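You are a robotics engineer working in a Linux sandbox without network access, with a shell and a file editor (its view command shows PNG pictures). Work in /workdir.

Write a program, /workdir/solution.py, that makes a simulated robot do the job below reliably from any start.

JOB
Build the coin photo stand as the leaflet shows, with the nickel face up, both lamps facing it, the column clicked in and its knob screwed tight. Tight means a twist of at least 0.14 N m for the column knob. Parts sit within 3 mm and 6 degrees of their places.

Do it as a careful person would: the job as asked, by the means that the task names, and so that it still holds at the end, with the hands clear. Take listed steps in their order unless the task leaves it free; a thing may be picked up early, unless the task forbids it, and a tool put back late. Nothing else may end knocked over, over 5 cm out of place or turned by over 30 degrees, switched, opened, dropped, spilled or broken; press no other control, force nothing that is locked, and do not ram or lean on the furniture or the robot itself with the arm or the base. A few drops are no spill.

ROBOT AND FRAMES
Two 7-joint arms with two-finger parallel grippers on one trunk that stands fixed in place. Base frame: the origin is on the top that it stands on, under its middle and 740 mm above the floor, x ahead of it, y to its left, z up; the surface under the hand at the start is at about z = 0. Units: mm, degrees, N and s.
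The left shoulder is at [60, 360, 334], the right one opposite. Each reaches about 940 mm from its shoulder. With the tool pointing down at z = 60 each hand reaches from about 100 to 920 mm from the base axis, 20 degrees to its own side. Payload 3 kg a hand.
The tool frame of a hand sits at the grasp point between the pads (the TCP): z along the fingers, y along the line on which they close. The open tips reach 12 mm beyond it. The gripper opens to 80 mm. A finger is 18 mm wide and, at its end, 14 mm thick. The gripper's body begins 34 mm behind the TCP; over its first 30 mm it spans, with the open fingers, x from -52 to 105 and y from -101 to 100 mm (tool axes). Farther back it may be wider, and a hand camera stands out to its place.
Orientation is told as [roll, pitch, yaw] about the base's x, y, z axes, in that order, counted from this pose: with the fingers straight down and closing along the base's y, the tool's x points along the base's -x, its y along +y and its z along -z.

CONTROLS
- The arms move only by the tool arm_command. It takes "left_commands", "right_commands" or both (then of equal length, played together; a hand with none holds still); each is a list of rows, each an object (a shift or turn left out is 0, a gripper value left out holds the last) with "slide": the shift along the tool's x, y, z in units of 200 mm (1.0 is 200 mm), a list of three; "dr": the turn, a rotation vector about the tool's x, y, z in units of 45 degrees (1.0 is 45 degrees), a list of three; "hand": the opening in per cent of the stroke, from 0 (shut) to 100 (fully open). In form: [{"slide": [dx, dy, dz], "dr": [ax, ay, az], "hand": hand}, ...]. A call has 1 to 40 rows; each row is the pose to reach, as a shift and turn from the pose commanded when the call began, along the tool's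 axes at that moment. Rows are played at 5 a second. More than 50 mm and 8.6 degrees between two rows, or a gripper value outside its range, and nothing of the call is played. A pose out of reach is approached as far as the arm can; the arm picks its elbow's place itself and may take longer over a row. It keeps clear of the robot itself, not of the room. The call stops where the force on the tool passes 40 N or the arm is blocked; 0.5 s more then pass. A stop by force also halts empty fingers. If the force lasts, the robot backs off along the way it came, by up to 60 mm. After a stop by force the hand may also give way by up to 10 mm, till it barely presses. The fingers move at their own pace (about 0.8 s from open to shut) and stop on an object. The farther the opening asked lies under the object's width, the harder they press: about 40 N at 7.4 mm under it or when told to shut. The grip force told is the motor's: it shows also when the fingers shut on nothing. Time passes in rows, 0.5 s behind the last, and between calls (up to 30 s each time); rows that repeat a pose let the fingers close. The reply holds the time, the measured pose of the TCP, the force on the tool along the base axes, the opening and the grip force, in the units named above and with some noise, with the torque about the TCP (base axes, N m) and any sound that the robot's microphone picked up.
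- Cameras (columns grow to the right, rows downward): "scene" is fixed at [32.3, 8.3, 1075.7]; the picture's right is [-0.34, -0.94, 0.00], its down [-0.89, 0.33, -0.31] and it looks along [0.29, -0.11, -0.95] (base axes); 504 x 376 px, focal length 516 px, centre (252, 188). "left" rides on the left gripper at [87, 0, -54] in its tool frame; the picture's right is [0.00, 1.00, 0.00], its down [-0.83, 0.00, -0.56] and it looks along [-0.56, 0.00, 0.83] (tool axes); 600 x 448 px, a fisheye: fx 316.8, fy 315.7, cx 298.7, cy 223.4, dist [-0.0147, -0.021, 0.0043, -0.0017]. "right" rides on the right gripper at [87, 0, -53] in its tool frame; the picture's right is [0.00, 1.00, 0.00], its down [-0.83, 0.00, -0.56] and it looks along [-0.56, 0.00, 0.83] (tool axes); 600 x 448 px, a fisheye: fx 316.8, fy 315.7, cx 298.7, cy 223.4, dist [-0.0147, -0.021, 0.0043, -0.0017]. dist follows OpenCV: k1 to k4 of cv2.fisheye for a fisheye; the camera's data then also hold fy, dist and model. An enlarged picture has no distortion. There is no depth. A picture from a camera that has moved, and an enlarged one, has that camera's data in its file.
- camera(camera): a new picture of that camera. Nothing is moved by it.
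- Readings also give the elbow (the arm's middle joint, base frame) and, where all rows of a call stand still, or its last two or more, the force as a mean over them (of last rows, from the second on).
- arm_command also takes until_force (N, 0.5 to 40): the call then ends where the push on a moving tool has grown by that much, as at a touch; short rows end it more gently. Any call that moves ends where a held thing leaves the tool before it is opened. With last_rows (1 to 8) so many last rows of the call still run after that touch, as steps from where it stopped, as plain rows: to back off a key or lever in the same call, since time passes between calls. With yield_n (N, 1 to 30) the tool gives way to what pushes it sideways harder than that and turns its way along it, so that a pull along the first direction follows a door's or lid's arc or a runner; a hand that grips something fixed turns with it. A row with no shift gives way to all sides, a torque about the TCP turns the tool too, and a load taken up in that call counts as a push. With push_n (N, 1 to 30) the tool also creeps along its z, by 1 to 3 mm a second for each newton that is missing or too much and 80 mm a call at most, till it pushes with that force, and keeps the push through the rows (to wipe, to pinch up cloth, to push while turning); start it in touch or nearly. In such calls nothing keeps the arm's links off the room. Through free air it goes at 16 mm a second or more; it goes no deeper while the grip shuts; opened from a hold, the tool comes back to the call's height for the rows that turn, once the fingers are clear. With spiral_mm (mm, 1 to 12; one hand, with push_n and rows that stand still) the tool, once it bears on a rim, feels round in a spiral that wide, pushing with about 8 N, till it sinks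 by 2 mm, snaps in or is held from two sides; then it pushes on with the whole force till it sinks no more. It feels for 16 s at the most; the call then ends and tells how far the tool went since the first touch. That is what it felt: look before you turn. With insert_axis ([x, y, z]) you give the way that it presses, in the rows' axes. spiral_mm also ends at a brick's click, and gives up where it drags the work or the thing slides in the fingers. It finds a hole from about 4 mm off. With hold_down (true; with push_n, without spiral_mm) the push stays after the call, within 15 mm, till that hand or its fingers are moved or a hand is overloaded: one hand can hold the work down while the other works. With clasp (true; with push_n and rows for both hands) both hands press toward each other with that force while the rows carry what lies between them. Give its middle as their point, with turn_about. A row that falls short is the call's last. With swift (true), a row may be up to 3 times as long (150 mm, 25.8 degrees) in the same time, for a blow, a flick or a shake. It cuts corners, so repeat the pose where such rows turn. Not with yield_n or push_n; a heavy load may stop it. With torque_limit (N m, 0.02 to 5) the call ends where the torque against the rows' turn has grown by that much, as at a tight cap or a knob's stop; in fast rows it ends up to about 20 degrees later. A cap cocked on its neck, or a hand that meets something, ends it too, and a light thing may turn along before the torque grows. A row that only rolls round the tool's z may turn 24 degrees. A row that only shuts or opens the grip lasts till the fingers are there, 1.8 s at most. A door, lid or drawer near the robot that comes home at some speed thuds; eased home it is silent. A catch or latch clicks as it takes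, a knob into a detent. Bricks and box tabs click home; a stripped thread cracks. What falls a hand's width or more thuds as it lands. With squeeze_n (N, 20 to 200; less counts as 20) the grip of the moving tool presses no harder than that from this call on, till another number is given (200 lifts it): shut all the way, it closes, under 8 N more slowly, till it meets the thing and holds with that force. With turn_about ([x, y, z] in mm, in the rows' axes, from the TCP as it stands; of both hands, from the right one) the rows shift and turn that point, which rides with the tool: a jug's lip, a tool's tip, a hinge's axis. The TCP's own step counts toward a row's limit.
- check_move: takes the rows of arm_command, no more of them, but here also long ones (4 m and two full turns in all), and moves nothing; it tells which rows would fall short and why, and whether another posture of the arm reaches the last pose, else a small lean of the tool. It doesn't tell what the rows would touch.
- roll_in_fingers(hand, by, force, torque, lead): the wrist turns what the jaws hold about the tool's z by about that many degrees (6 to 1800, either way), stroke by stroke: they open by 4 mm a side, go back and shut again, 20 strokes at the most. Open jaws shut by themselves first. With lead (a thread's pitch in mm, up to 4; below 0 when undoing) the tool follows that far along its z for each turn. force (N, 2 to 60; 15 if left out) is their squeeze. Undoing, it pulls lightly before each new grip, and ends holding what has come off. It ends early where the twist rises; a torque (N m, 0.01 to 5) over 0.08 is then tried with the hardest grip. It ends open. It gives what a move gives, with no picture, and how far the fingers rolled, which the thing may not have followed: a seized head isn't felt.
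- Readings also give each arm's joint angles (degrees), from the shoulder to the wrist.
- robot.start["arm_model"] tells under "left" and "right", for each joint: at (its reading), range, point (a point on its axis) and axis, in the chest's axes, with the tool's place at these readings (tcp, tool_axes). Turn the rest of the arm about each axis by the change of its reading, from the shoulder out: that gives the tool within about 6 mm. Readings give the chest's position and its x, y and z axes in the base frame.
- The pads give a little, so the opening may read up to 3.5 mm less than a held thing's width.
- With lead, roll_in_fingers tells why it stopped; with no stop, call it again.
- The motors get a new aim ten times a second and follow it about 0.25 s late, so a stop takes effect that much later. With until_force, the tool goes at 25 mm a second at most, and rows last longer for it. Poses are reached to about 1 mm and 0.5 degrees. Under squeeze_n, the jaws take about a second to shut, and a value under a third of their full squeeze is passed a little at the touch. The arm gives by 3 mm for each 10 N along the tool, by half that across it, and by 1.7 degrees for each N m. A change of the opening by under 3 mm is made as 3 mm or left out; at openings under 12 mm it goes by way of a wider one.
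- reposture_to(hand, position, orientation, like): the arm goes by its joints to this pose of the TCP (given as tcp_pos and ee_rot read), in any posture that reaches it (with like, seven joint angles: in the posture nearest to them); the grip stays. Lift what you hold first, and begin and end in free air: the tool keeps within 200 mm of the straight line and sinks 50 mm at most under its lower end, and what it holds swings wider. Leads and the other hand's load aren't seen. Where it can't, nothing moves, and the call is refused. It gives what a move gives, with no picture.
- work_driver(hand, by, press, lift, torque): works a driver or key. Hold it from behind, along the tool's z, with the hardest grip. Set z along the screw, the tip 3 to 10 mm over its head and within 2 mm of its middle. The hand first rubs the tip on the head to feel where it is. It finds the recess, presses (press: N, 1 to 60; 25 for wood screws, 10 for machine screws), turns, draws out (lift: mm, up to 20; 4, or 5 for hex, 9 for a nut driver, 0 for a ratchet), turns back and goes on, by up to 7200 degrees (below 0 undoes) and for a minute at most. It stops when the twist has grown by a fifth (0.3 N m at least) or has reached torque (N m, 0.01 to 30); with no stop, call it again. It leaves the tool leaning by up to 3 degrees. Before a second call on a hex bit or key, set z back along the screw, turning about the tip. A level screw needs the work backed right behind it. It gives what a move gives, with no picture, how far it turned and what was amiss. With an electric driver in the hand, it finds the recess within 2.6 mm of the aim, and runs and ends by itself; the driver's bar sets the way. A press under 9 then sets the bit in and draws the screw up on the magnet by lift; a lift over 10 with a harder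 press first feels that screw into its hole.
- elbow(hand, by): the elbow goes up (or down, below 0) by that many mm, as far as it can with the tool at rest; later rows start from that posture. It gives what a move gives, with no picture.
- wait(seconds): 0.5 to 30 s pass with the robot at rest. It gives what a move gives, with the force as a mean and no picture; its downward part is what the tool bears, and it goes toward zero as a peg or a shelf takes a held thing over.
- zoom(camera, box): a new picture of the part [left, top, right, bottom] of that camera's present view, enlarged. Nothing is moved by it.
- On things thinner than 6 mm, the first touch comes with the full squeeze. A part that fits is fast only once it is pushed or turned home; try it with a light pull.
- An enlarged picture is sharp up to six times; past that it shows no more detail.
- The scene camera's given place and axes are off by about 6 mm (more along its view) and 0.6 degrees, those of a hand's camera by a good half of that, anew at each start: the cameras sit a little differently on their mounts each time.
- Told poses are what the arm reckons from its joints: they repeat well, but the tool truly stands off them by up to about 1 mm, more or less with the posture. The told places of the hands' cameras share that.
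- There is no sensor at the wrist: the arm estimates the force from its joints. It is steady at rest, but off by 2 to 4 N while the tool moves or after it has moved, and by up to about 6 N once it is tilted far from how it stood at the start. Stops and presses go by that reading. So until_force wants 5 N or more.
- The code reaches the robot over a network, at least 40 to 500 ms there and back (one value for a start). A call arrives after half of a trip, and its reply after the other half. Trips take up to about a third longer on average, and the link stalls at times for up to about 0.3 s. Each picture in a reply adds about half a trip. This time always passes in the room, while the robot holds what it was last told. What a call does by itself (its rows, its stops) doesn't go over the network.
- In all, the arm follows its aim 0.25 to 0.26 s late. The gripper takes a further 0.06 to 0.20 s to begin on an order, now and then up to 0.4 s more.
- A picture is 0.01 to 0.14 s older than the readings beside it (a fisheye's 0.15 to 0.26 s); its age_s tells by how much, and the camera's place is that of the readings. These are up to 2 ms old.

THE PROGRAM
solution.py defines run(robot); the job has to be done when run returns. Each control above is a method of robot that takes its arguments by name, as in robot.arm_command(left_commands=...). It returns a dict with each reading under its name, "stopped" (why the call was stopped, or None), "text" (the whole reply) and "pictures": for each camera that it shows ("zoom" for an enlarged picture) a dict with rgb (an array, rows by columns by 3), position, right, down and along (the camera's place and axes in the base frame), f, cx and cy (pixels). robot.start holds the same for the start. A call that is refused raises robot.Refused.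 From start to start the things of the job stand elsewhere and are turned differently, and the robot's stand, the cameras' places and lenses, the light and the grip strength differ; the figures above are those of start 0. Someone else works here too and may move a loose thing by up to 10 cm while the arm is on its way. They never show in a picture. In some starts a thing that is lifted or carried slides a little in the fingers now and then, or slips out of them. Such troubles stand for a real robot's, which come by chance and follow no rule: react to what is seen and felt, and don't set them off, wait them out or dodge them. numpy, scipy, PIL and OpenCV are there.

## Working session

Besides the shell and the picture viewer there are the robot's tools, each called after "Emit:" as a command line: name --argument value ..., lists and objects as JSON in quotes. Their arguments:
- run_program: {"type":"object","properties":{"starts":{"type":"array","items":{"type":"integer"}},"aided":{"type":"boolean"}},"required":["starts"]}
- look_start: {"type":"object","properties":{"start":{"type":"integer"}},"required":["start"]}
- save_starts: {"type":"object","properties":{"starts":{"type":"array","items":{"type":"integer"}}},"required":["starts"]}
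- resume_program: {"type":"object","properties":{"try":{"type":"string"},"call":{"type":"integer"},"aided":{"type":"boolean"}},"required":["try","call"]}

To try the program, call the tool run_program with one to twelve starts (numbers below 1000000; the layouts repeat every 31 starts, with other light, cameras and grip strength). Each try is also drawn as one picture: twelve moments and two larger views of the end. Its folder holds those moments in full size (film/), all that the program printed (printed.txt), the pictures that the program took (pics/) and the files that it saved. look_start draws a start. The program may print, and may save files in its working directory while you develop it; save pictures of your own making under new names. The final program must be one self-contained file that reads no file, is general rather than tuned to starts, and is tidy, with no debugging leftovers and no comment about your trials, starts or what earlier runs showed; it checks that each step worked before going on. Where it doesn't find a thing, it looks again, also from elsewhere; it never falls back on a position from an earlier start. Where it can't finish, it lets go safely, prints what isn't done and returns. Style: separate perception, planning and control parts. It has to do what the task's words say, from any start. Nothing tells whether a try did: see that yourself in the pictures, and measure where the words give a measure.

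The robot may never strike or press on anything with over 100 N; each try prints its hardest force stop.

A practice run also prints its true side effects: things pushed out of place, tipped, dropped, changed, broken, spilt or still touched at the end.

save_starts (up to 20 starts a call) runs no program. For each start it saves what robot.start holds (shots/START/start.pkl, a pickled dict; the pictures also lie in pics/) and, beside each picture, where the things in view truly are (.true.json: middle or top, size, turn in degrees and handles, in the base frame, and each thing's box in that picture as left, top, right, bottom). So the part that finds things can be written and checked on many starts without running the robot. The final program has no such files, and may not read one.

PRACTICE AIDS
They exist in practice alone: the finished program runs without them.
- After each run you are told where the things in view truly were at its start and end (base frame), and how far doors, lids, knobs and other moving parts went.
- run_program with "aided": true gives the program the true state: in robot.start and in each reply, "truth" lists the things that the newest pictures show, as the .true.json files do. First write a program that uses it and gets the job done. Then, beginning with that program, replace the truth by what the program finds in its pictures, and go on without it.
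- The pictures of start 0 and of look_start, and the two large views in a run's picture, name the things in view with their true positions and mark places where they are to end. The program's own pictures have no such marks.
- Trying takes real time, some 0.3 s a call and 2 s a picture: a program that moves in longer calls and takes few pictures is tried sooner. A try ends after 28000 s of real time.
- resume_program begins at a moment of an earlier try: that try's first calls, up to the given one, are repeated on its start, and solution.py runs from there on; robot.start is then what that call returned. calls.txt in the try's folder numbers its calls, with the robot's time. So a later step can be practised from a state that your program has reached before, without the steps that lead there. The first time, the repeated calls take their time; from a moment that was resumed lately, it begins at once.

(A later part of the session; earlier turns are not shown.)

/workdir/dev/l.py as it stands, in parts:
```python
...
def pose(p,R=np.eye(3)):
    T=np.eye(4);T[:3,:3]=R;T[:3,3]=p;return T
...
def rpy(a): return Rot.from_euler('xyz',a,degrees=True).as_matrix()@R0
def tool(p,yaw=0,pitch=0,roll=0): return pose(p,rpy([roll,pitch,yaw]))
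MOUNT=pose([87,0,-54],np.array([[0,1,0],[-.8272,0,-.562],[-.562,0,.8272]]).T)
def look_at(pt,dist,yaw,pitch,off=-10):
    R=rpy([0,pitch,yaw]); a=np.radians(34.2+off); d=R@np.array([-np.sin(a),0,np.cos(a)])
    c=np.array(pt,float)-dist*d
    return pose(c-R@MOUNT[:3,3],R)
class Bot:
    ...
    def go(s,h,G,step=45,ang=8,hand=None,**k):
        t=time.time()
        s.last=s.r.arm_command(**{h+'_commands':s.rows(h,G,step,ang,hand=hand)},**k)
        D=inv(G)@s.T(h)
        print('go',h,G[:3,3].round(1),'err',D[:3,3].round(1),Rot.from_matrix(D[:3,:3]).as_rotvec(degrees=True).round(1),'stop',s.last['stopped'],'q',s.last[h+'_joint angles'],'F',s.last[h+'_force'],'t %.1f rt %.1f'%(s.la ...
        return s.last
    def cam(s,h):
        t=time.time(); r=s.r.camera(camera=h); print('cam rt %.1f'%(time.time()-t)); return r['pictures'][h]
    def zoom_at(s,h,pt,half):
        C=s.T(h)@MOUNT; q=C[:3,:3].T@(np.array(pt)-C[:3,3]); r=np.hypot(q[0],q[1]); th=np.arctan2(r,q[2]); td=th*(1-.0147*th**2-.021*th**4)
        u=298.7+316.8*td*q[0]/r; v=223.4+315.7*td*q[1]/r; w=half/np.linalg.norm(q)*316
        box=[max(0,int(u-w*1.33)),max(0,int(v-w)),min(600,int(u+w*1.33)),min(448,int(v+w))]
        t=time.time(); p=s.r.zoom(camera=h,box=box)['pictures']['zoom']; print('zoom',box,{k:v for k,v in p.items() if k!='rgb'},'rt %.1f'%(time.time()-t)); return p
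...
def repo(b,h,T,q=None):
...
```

View /workdir/dev/m.png

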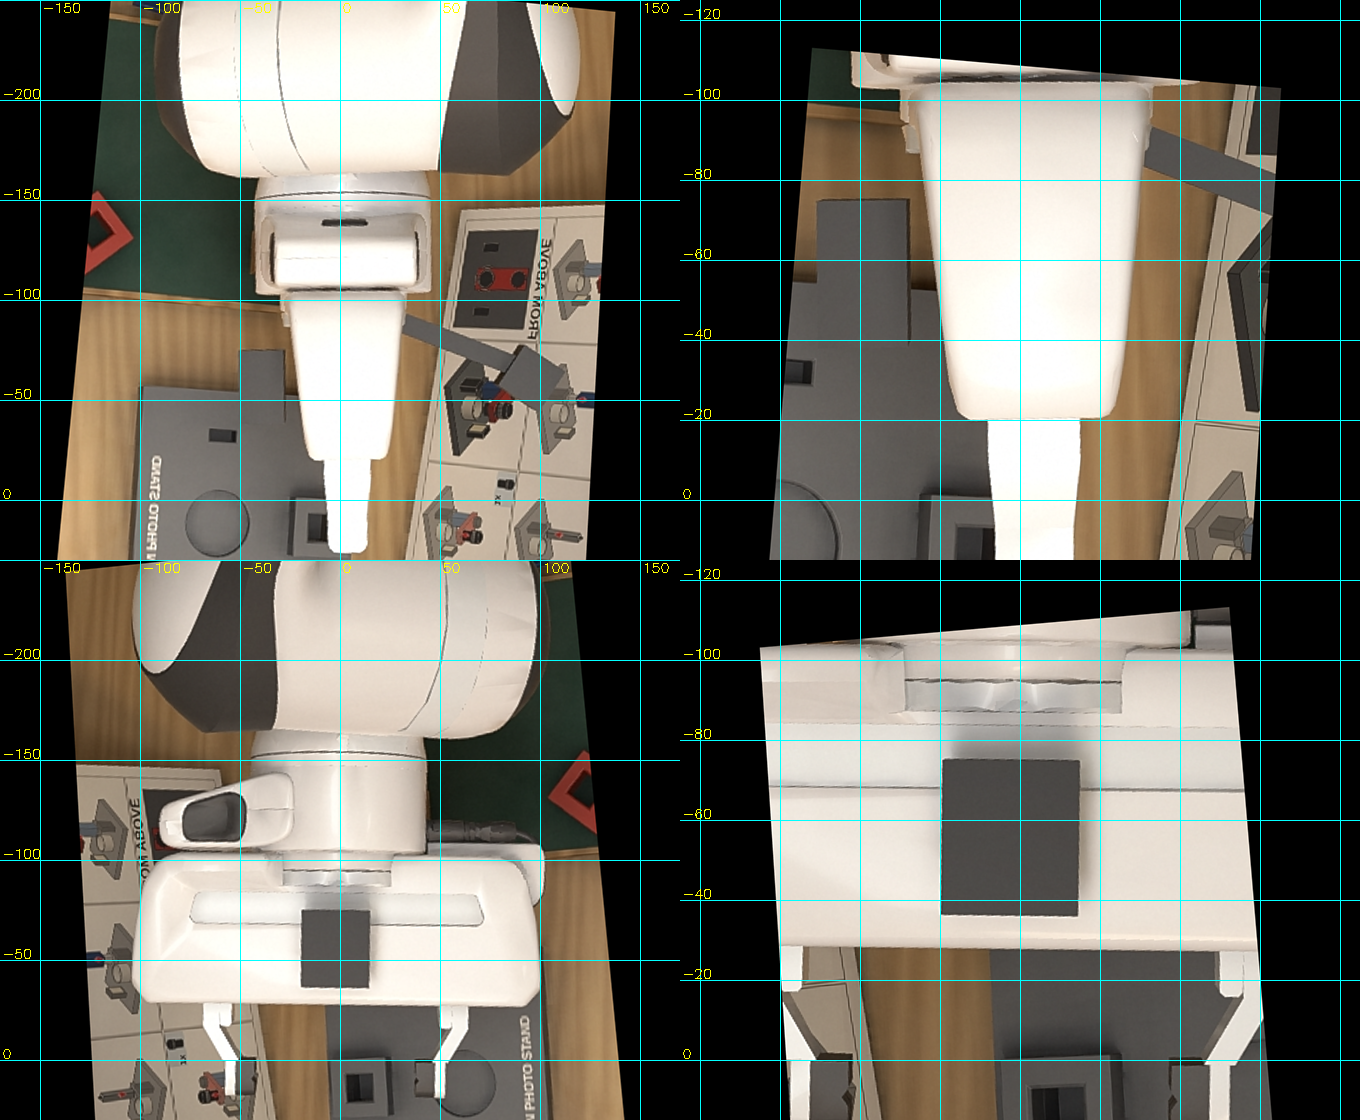

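```bash
cd /workdir; cat dev/l.py > solution.py; cat >> solution.py <<'E'
def run(robot):
    import builtins
    log=open('log.txt','w'); pr=builtins.print
    builtins.print=lambda *a,**k: pr(*a,file=log,flush=True)
    b=Bot(robot); np.set_printoptions(suppress=True,linewidth=200)
    truth=robot.start['truth']; data=[]
    if isinstance(truth,dict): truth=truth['things']
    g={t['name']:t for t in truth}
    def shoot(h,names):
        robot.wait(seconds=0.5); b.last=robot.camera(camera=h); data.append((h,'wide',b.last['pictures'][h],b.T(h),b.last[h+'_joint angles']))
        for t in truth:
            if any(n in t['name'] for n in names):
                C=b.T(h)@MOUNT; q=C[:3,:3].T@(np.array(t['centre'])-C[:3,3])
                if q[2]<0 or abs(q[0]/q[2])>0.9 or not -.75<q[1]/q[2]<.3: continue
                data.append((h,t['name'],b.zoom_at(h,t['centre'],max(t['size'])*.42+6),b.T(h),b.last[h+'_joint angles']))
    for h,y in (('left',400),('right',-400)):
        p=b.T(h)[:3,3].copy(); p[2]=max(p[2],340); b.go(h,tool(p)); repo(b,h,tool([430,y,360]))
    c=np.array(g['stage parts board']['centre'])+[0,30,0]
    for off,yaw,pitch in (([30,0,215],0,20),([70,80,190],90,10),([0,-80,190],-90,0),([40,60,190],170,0),([0,100,150],-80,-15)):
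        if repo(b,'left',tool(c+off,yaw,pitch*np.cos(np.radians(yaw)),-pitch*np.sin(np.radians(yaw)))): shoot('left',['coin','nickel','tube','lamp'])
    c=np.array(g['photo stand base']['centre'])
    repo(b,'left',tool([400,c[1]+200,300]))
    for yaw,pitch in ((0,20),(-70,0),(-140,0),(-200,0)):
        T=look_at(c,270,yaw,0,-16) if not pitch else look_at(c,280,yaw,pitch)
        if repo(b,'left',T): shoot('left',['base'])
    repo(b,'left',tool([430,400,360]))
    c=np.array(g['camera parts board']['centre'])+[20,-30,0]
    for off,yaw,pitch in (([40,0,235],0,20),([40,-80,215],-90,10),([30,-30,215],90,0),([40,0,215],170,0),([30,-120,190],80,-15)):
        if repo(b,'right',tool(c+off,yaw,pitch*np.cos(np.radians(yaw)),-pitch*np.sin(np.radians(yaw)))): shoot('right',['spacer','arm','macro','column'])
    c=np.array(g['photo stand base']['centre'])
    repo(b,'right',tool([400,c[1]-200,300]))
    for yaw,pitch in ((0,20),(70,0),(140,0),(200,0)):
        T=look_at(c,270,yaw,0,-16) if not pitch else look_at(c,280,yaw,pitch)
        if repo(b,'right',T): shoot('right',['base'])
    pickle.dump((truth,data),open('data.pkl','wb'))
    builtins.print=pr
E
```

```text
(no output)
```

Emit:
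run_program --starts '[15,3]' --aided true

```text
start 15: the program crashed; ended at 8 s after 7 calls; force stops 0; side effects: none; picture: runs/006_start15/film.png
truly, at the start (base frame, mm): photo stand base middle [381.0, 64.0, 20.0], turned -87.0 degrees; coin stage middle [291.0, 278.0, 18.0], turned 94.0 degrees; nickel capsule middle [263.0, 399.0, 13.0], turned 9.0 degrees; diffuser tube middle [370.0, 259.0, 28.0], turned 52.0 degrees; plug-in lamp middle [309.0, 347.0, 44.0], turned -119.0 degrees; plug-in lamp middle [168.0, 182.0, 8.0], turned 131.0 degrees; height spacer middle [320.0, -372.0, 16.0], turned -168.0 degrees; camera arm middle [233.0, -131.0, 18.0], turned -128.0 degrees; macro camera middle [373.0, -287.0, 49.0], turned -61.0 degrees; square column middle [407.0, -145.0, 80.0], turned -86.0 degrees; column knob middle [213.0, -249.0, 15.0], turned -38.0 degrees; photo stand leaflet middle [627.0, 35.0, 133.0], turned -79.0 degrees; stage parts board middle [334.0, 297.0, 11.0], turned -89.0 degrees; camera parts board middle [341.0, -215.0, 14.0], turned -86.0 degrees
truly, at the end (base frame, mm): photo stand base middle [381.0, 64.0, 20.0], turned -87.0 degrees; coin stage middle [291.0, 278.0, 18.0], turned 94.0 degrees; nickel capsule middle [263.0, 399.0, 13.0], turned 9.0 degrees; diffuser tube middle [370.0, 259.0, 28.0], turned 52.0 degrees; plug-in lamp middle [309.0, 347.0, 44.0], turned -119.0 degrees; plug-in lamp middle [168.0, 182.0, 8.0], turned 131.0 degrees; height spacer middle [320.0, -372.0, 16.0], turned -168.0 degrees; camera arm middle [233.0, -131.0, 18.0], turned -128.0 degrees; macro camera middle [373.0, -287.0, 49.0], turned -61.0 degrees; square column middle [407.0, -145.0, 80.0], turned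 -86.0 degrees; column knob middle [213.0, -249.0, 15.0], turned -38.0 degrees; stage parts board middle [334.0, 297.0, 11.0], turned -89.0 degrees; camera parts board middle [341.0, -215.0, 14.0], turned -86.0 degrees; photo stand leaflet middle [627.0, 35.0, 133.0], turned -79.0 degrees

start 3: the program crashed; ended at 9 s after 7 calls; force stops 0; side effects: none; picture: runs/006_start3/film.png
truly, at the start (base frame, mm): photo stand base middle [290.0, -156.0, 20.0], turned 94.0 degrees; coin stage middle [303.0, 33.0, 18.0], turned 150.0 degrees; nickel capsule middle [207.0, 229.0, 5.0], turned -112.0 degrees; diffuser tube middle [402.0, 49.0, 28.0], turned -63.0 degrees; plug-in lamp middle [311.0, 183.0, 44.0], turned -84.0 degrees; plug-in lamp middle [508.0, 175.0, 18.0], turned 176.0 degrees; height spacer middle [320.0, -522.0, 46.0], turned 28.0 degrees; camera arm middle [320.0, -328.0, 18.0], turned -124.0 degrees; macro camera middle [514.0, -430.0, 19.0], turned 115.0 degrees; square column middle [405.0, -355.0, 80.0], turned -90.0 degrees; column knob middle [232.0, -497.0, 18.0], turned -12.0 degrees; photo stand leaflet middle [616.0, -95.0, 133.0], turned -101.0 degrees; camera parts board middle [335.0, -420.0, 14.0], turned -90.0 degrees; stage parts board middle [335.0, 95.0, 11.0], turned -90.0 degrees
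truly, at the end (base frame, mm): photo stand base middle [290.0, -156.0, 20.0], turned 94.0 degrees; coin stage middle [303.0, 33.0, 18.0], turned 150.0 degrees; nickel capsule middle [207.0, 229.0, 5.0], turned -112.0 degrees; diffuser tube middle [402.0, 49.0, 28.0], turned -63.0 degrees; plug-in lamp middle [311.0, 183.0, 44.0], turned -84.0 degrees; plug-in lamp middle [508.0, 175.0, 18.0], turned 176.0 degrees; height spacer middle [320.0, -522.0, 46.0], turned 28.0 degrees; camera arm middle [320.0, -328.0, 18.0], turned -124.0 degrees; macro camera middle [514.0, -430.0, 19.0], turned 115.0 degrees; square column middle [405.0, -355.0, 80.0], turned -90.0 degrees; column knob middle [232.0, -497.0, 18.0], turned -12.0 degrees; stage parts board middle [335.0, 95.0, 11.0], turned -90.0 degrees; photo stand leaflet middle [616.0, -95.0, 133.0], turned -101.0 degrees; camera parts board middle [335.0, -420.0, 14.0], turned -90.0 degrees
```

```bash
cd /workdir; tail -8 runs/006_start15/printed.txt; tail -8 runs/006_start15/log.txt
```

```text
                                                                                                        ~~~^^^

  File "solution.py", line 16, in T
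    def T(s,h): return pose(s.last[h+'_tcp_pos'],rpy(s.last[h+'_ee_rot']))
                            ~~~~~~^^^^^^^^^^^^^^

KeyError: 'left_tcp_pos'
```

```bash
cd /workdir; sed -i "s/robot.wait(seconds=0.5); b.last=robot.camera(camera=h); data.append((h,'wide',b.last\['pictures'\]\[h\]/b.last=robot.wait(seconds=0.5); data.append((h,'wide',b.cam(h)/" solution.py; grep -n "wide" solution.py
```

```text
88:        b.last=robot.wait(seconds=0.5); data.append((h,'wide',b.cam(h),b.T(h),b.last[h+'_joint angles']))
```

Emit:
run_program --starts '[15,3]' --aided true

```text
start 15: the program ran to its end; ended at 96 s after 108 calls; force stops 0; side effects: none; picture: runs/007_start15/film.png
truly, at the start (base frame, mm): photo stand base middle [381.0, 64.0, 20.0], turned -87.0 degrees; coin stage middle [291.0, 278.0, 18.0], turned 94.0 degrees; nickel capsule middle [263.0, 399.0, 13.0], turned 9.0 degrees; diffuser tube middle [370.0, 259.0, 28.0], turned 52.0 degrees; plug-in lamp middle [309.0, 347.0, 44.0], turned -119.0 degrees; plug-in lamp middle [168.0, 182.0, 8.0], turned 131.0 degrees; height spacer middle [320.0, -372.0, 16.0], turned -168.0 degrees; camera arm middle [233.0, -131.0, 18.0], turned -128.0 degrees; macro camera middle [373.0, -287.0, 49.0], turned -61.0 degrees; square column middle [407.0, -145.0, 80.0], turned -86.0 degrees; column knob middle [213.0, -249.0, 15.0], turned -38.0 degrees; photo stand leaflet middle [627.0, 35.0, 133.0], turned -79.0 degrees; stage parts board middle [334.0, 297.0, 11.0], turned -89.0 degrees; camera parts board middle [341.0, -215.0, 14.0], turned -86.0 degrees
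truly, at the end (base frame, mm): photo stand base middle [381.0, 64.0, 20.0], turned -87.0 degrees; coin stage middle [291.0, 278.0, 18.0], turned 94.0 degrees; nickel capsule middle [263.0, 399.0, 13.0], turned 9.0 degrees; diffuser tube middle [370.0, 259.0, 28.0], turned 52.0 degrees; plug-in lamp middle [309.0, 347.0, 44.0], turned -119.0 degrees; plug-in lamp middle [168.0, 182.0, 8.0], turned 131.0 degrees; height spacer middle [320.0, -372.0, 16.0], turned -168.0 degrees; camera arm middle [233.0, -131.0, 18.0], turned -128.0 degrees; macro camera middle [373.0, -287.0, 49.0], turned -61.0 degrees; square column middle [407.0, -145.0, 80.0], turned -86.0 degrees; column knob middle [213.0, -249.0, 15.0], turned -38.0 degrees; photo stand leaflet middle [627.0, 35.0, 133.0], turned -79.0 degrees; stage parts board middle [334.0, 297.0, 11.0], turned -89.0 degrees; camera parts board middle [341.0, -215.0, 14.0], turned -86.0 degrees

start 3: the program ran to its end; ended at 98 s after 106 calls; force stops 0; side effects: none; picture: runs/007_start3/film.png
truly, at the start (base frame, mm): photo stand base middle [290.0, -156.0, 20.0], turned 94.0 degrees; coin stage middle [303.0, 33.0, 18.0], turned 150.0 degrees; nickel capsule middle [207.0, 229.0, 5.0], turned -112.0 degrees; diffuser tube middle [402.0, 49.0, 28.0], turned -63.0 degrees; plug-in lamp middle [311.0, 183.0, 44.0], turned -84.0 degrees; plug-in lamp middle [508.0, 175.0, 18.0], turned 176.0 degrees; height spacer middle [320.0, -522.0, 46.0], turned 28.0 degrees; camera arm middle [320.0, -328.0, 18.0], turned -124.0 degrees; macro camera middle [514.0, -430.0, 19.0], turned 115.0 degrees; square column middle [405.0, -355.0, 80.0], turned -90.0 degrees; column knob middle [232.0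, -497.0, 18.0], turned -12.0 degrees; photo stand leaflet middle [616.0, -95.0, 133.0], turned -101.0 degrees; camera parts board middle [335.0, -420.0, 14.0], turned -90.0 degrees; stage parts board middle [335.0, 95.0, 11.0], turned -90.0 degrees
truly, at the end (base frame, mm): photo stand base middle [290.0, -156.0, 20.0], turned 94.0 degrees; coin stage middle [303.0, 33.0, 18.0], turned 150.0 degrees; nickel capsule middle [207.0, 229.0, 5.0], turned -112.0 degrees; diffuser tube middle [402.0, 49.0, 28.0], turned -63.0 degrees; plug-in lamp middle [311.0, 183.0, 44.0], turned -84.0 degrees; plug-in lamp middle [508.0, 175.0, 18.0], turned 176.0 degrees; height spacer middle [320.0, -522.0, 46.0], turned 28.0 degrees; camera arm middle [320.0, -328.0, 18.0], turned -124.0 degrees; macro camera middle [514.0, -430.0, 19.0], turned 115.0 degrees; square column middle [405.0, -355.0, 80.0], turned -90.0 degrees; column knob middle [232.0, -497.0, 18.0], turned -12.0 degrees; stage parts board middle [335.0, 95.0, 11.0], turned -90.0 degrees; camera parts board middle [335.0, -420.0, 14.0], turned -90.0 degrees; photo stand leaflet middle [616.0, -95.0, 133.0], turned -101.0 degrees; teal club t-shirt middle [449.0, 625.0, 2.0], its own corners (two of the hem, then the upper outer ends) [[189.0, 443.0, 2.0], [189.0, 807.0, 3.0], [576.0, 900.0, 3.0], [576.0, 351.0, 3.0]], the middle of its top edge [673.0, 625.0, 2.0], 100% lying open
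```

```bash
cd /workdir; grep -E "refused|no ik" runs/007_start*/log.txt | cut -c1-250; cat > dev/show.py <<'E'
import pickle,cv2,numpy as np,sys
def sheet(ims,cols,size,out,labels=None):
    rows=(len(ims)+cols-1)//cols; w,h=(size,size) if np.isscalar(size) else size
    M=np.zeros((rows*h,cols*w,3),np.uint8)
    for k,i in enumerate(ims):
        s=min(w/i.shape[1],h/i.shape[0]); i=cv2.resize(i,(int(i.shape[1]*s),int(i.shape[0]*s)),interpolation=cv2.INTER_AREA if s<1 else cv2.INTER_CUBIC)
        y,x=k//cols*h,k%cols*w; M[y:y+i.shape[0],x:x+i.shape[1]]=i[:,:,::-1]
        if labels: cv2.putText(M,str(labels[k]),(x+3,y+14),0,0.45,(0,255,255),1)
    cv2.imwrite(out,M)
E
cd dev; python3 - <<'E'
from show import *
D=[(s,i,d) for s in (15,3) for i,d in enumerate(pickle.load(open(f'../runs/007_start{s}/data.pkl','rb'))[1])]
def crop(im): return im[60:540,60:540]
for out,names in(('m.png',['coin stage','nickel capsule','diffuser tube','plug-in lamp']),('m2.png',['height spacer','camera arm','macro camera','square column','column knob'])):
    L=[]
    for n in names:
        c=[d for d in D if d[2][1]==n]; print(n,len(c))
        k=10 if 'lamp' in n else 5
        L+=[c[int(j*len(c)/k)] for j in range(k)]
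    sheet([crop(d[2][2]['rgb']) for d in L],5,300,out,[f'{d[0]}:{d[1]} f{d[2][2]["f"]:.0f}' for d in L])
E
```

```text
coin stage 8
nickel capsule 7
diffuser tube 6
plug-in lamp 13
height spacer 10
camera arm 8
macro camera 9
square column 6
column knob 9
```

View /workdir/dev/m.png

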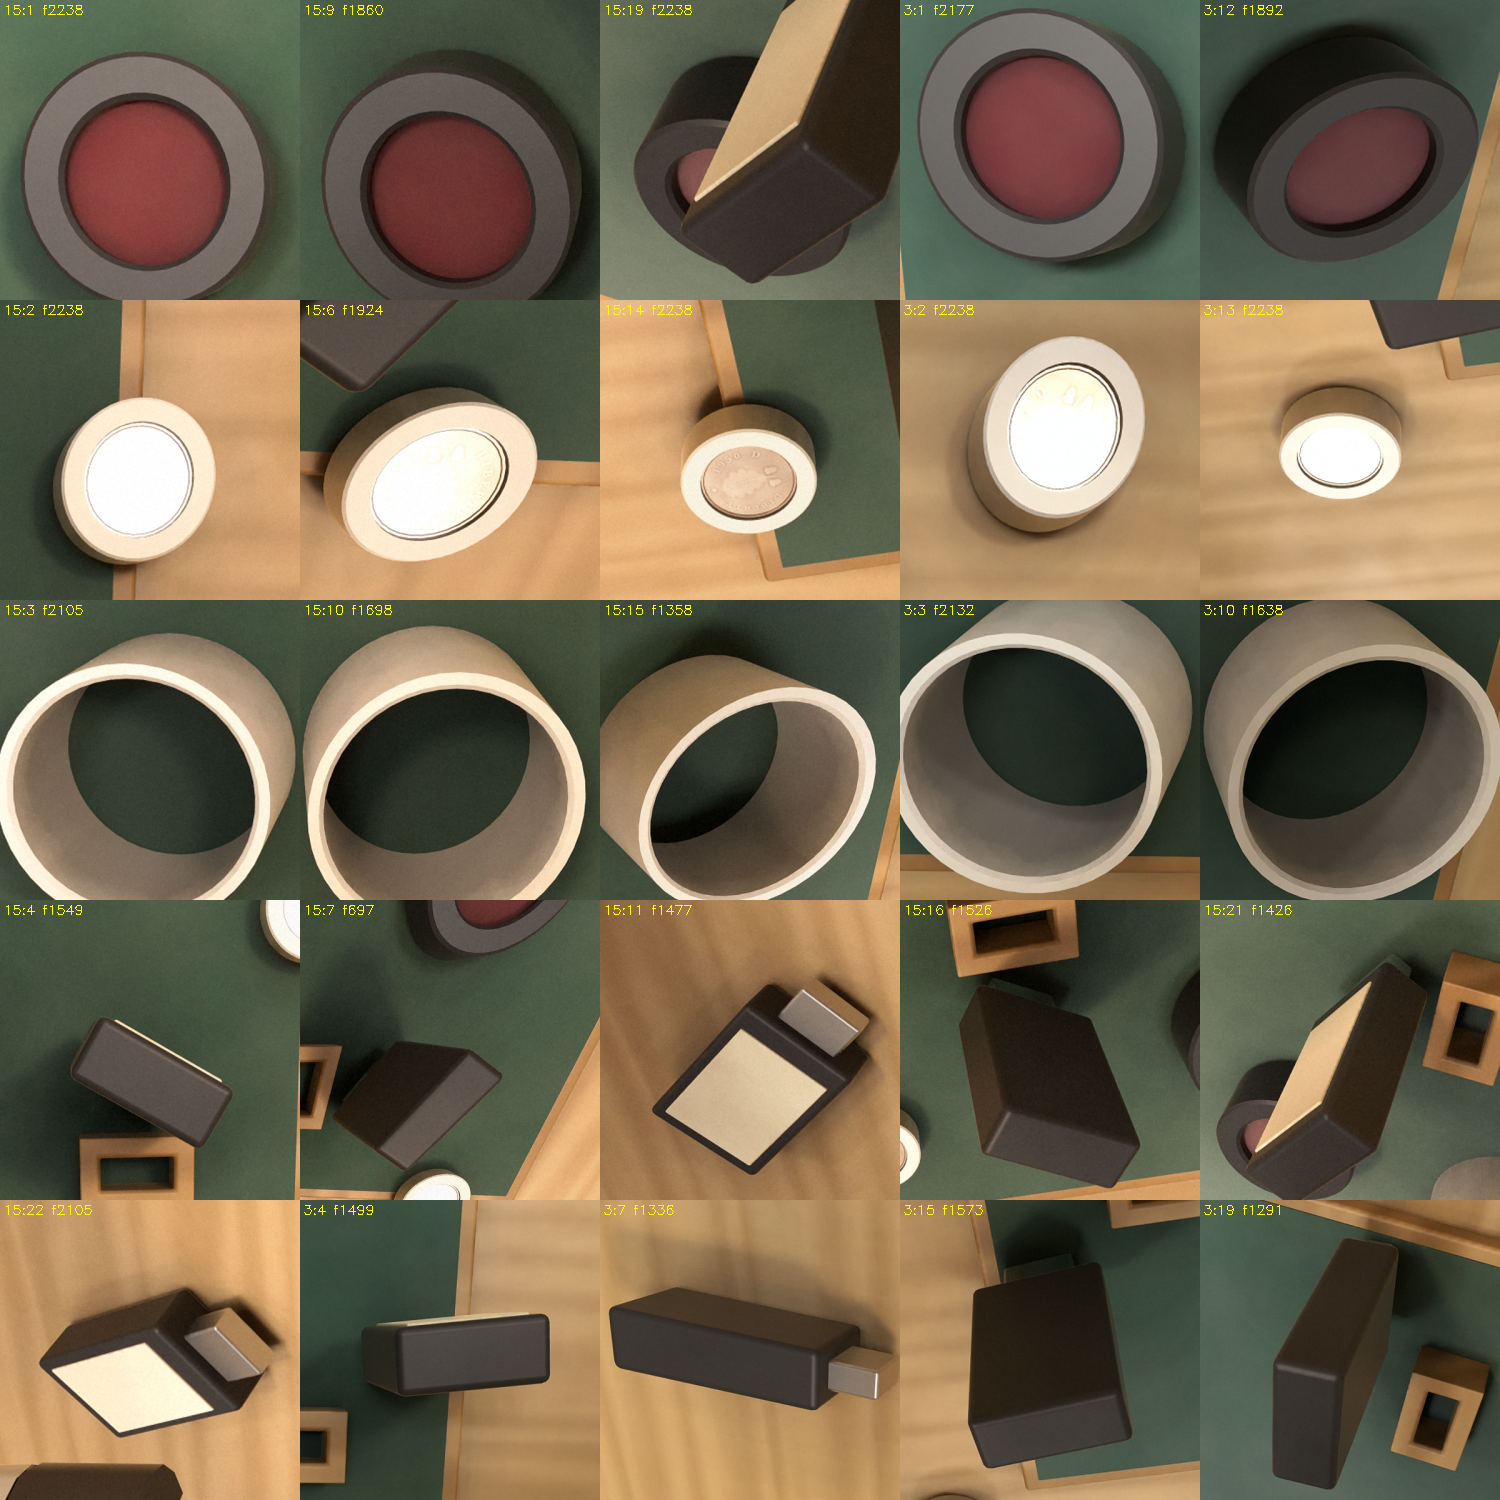

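View /workdir/dev/m2.png

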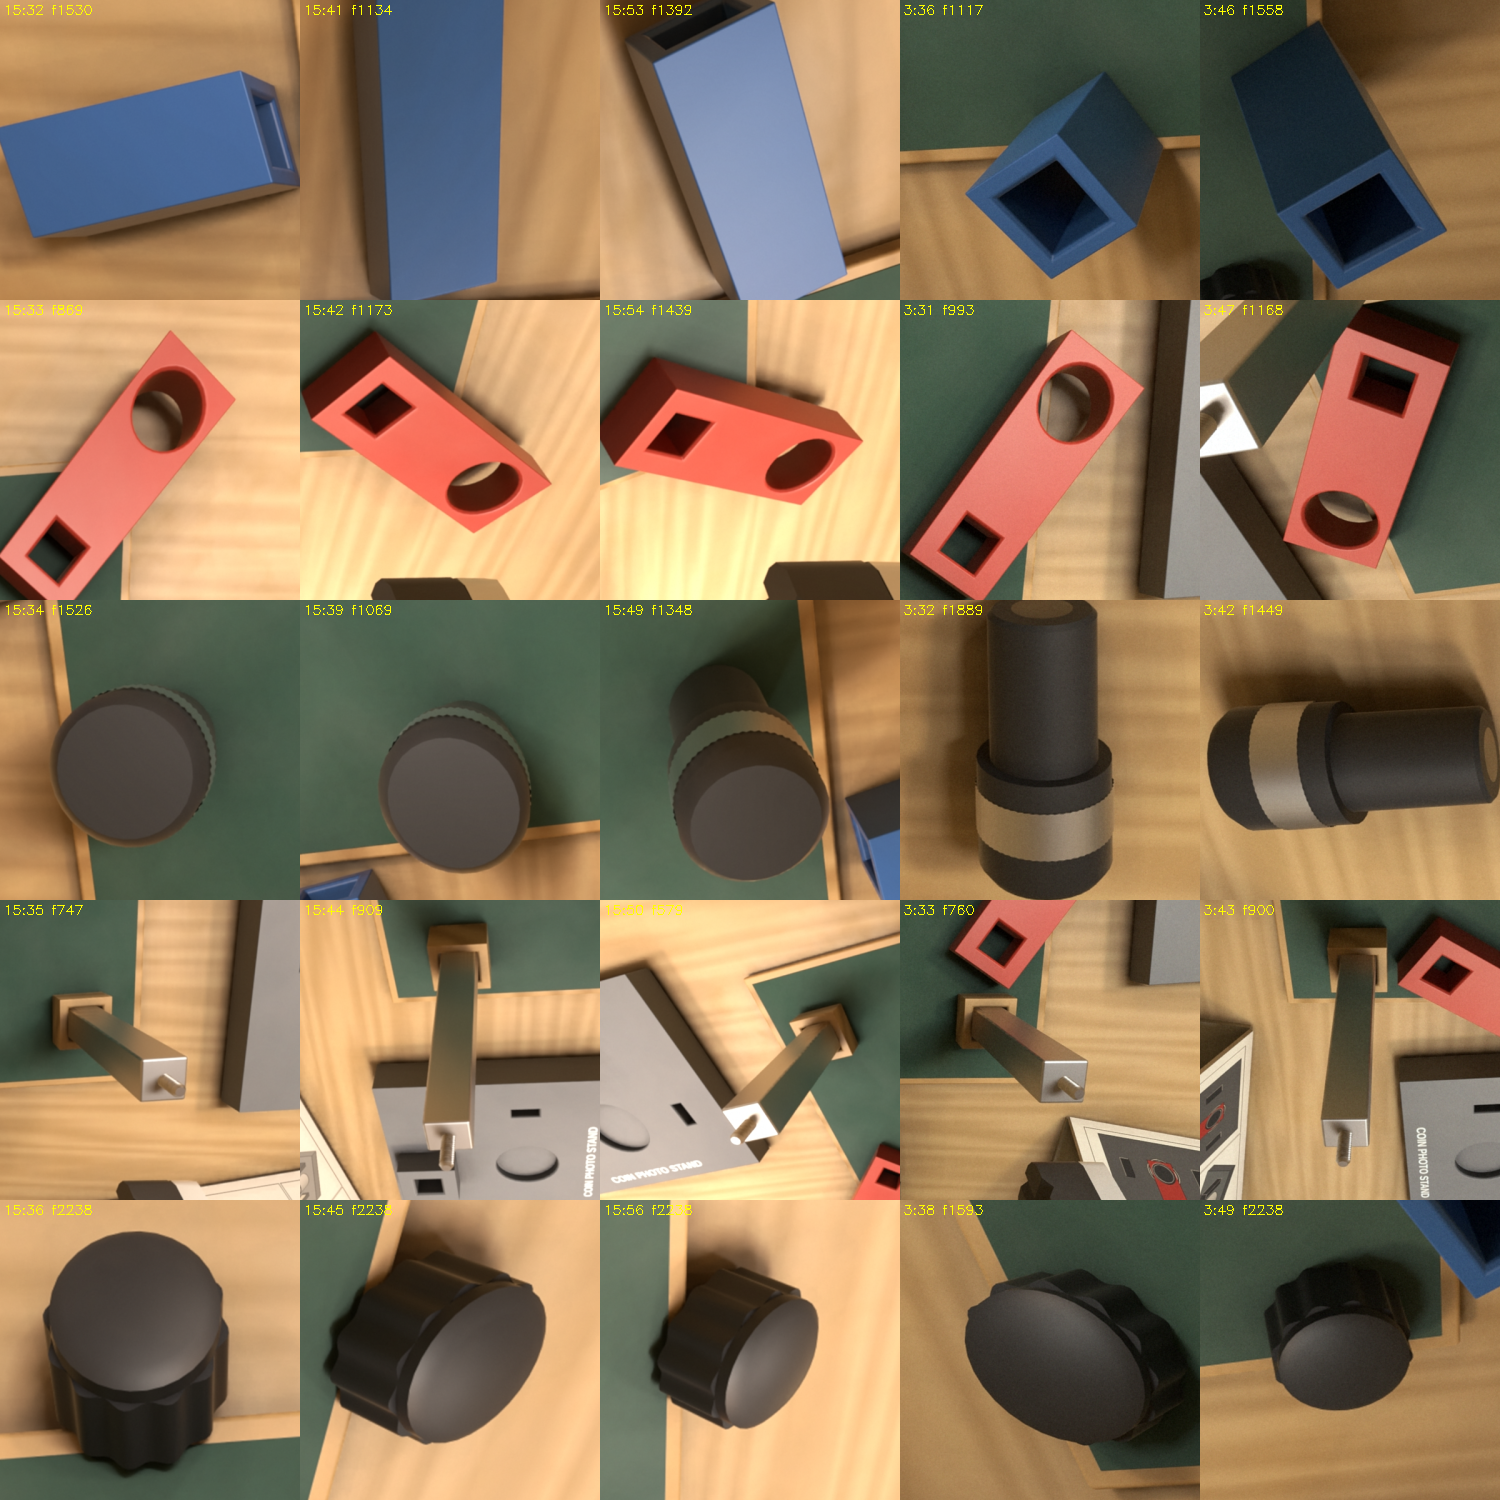

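```bash
cd /workdir; cat dev/l.py > solution.py; cat >> solution.py <<'E'
def cam_pose(c,yaw,pitch):
    R=rpy([0,pitch,yaw]); return pose(np.array(c,float)-R@MOUNT[:3,3],R)
def run(robot):
    import builtins
    log=open('log.txt','w'); pr=builtins.print
    builtins.print=lambda *a,**k: pr(*a,file=log,flush=True)
    b=Bot(robot); np.set_printoptions(suppress=True,linewidth=200)
    data=[]
    def shoot(h):
        b.last=robot.wait(seconds=0.5); data.append((h,'wide',b.cam(h),b.T(h),b.last[h+'_joint angles']))
    for h,y in (('left',450),('right',-450)):
        p=b.T(h)[:3,3].copy(); p[2]=max(p[2],350); b.go(h,tool(p))
    for h,y in (('left',450),('right',-450)):
        repo(b,h,tool([430,y,380]))
    for h,s in (('left',1),('right',-1)):
        for c,yaw,pitch in (([330,470,400],0,20),([440,320,400],0,33),([290,170,400],0,15),([400,40,400],0,28)):
            if repo(b,h,cam_pose(np.array(c)*[1,s,1]-[0,40,0],yaw,pitch)): shoot(h)
        for box in ([60,290,220,430],[390,290,550,430]):
            data.append((h,'finger',robot.zoom(camera=h,box=box)['pictures']['zoom'],b.T(h),b.last[h+'_gripper_width']))
        repo(b,h,tool([430,450*s,380]))
    pickle.dump(data,open('data.pkl','wb'))
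    builtins.print=pr
E
```

```text
(no output)
```

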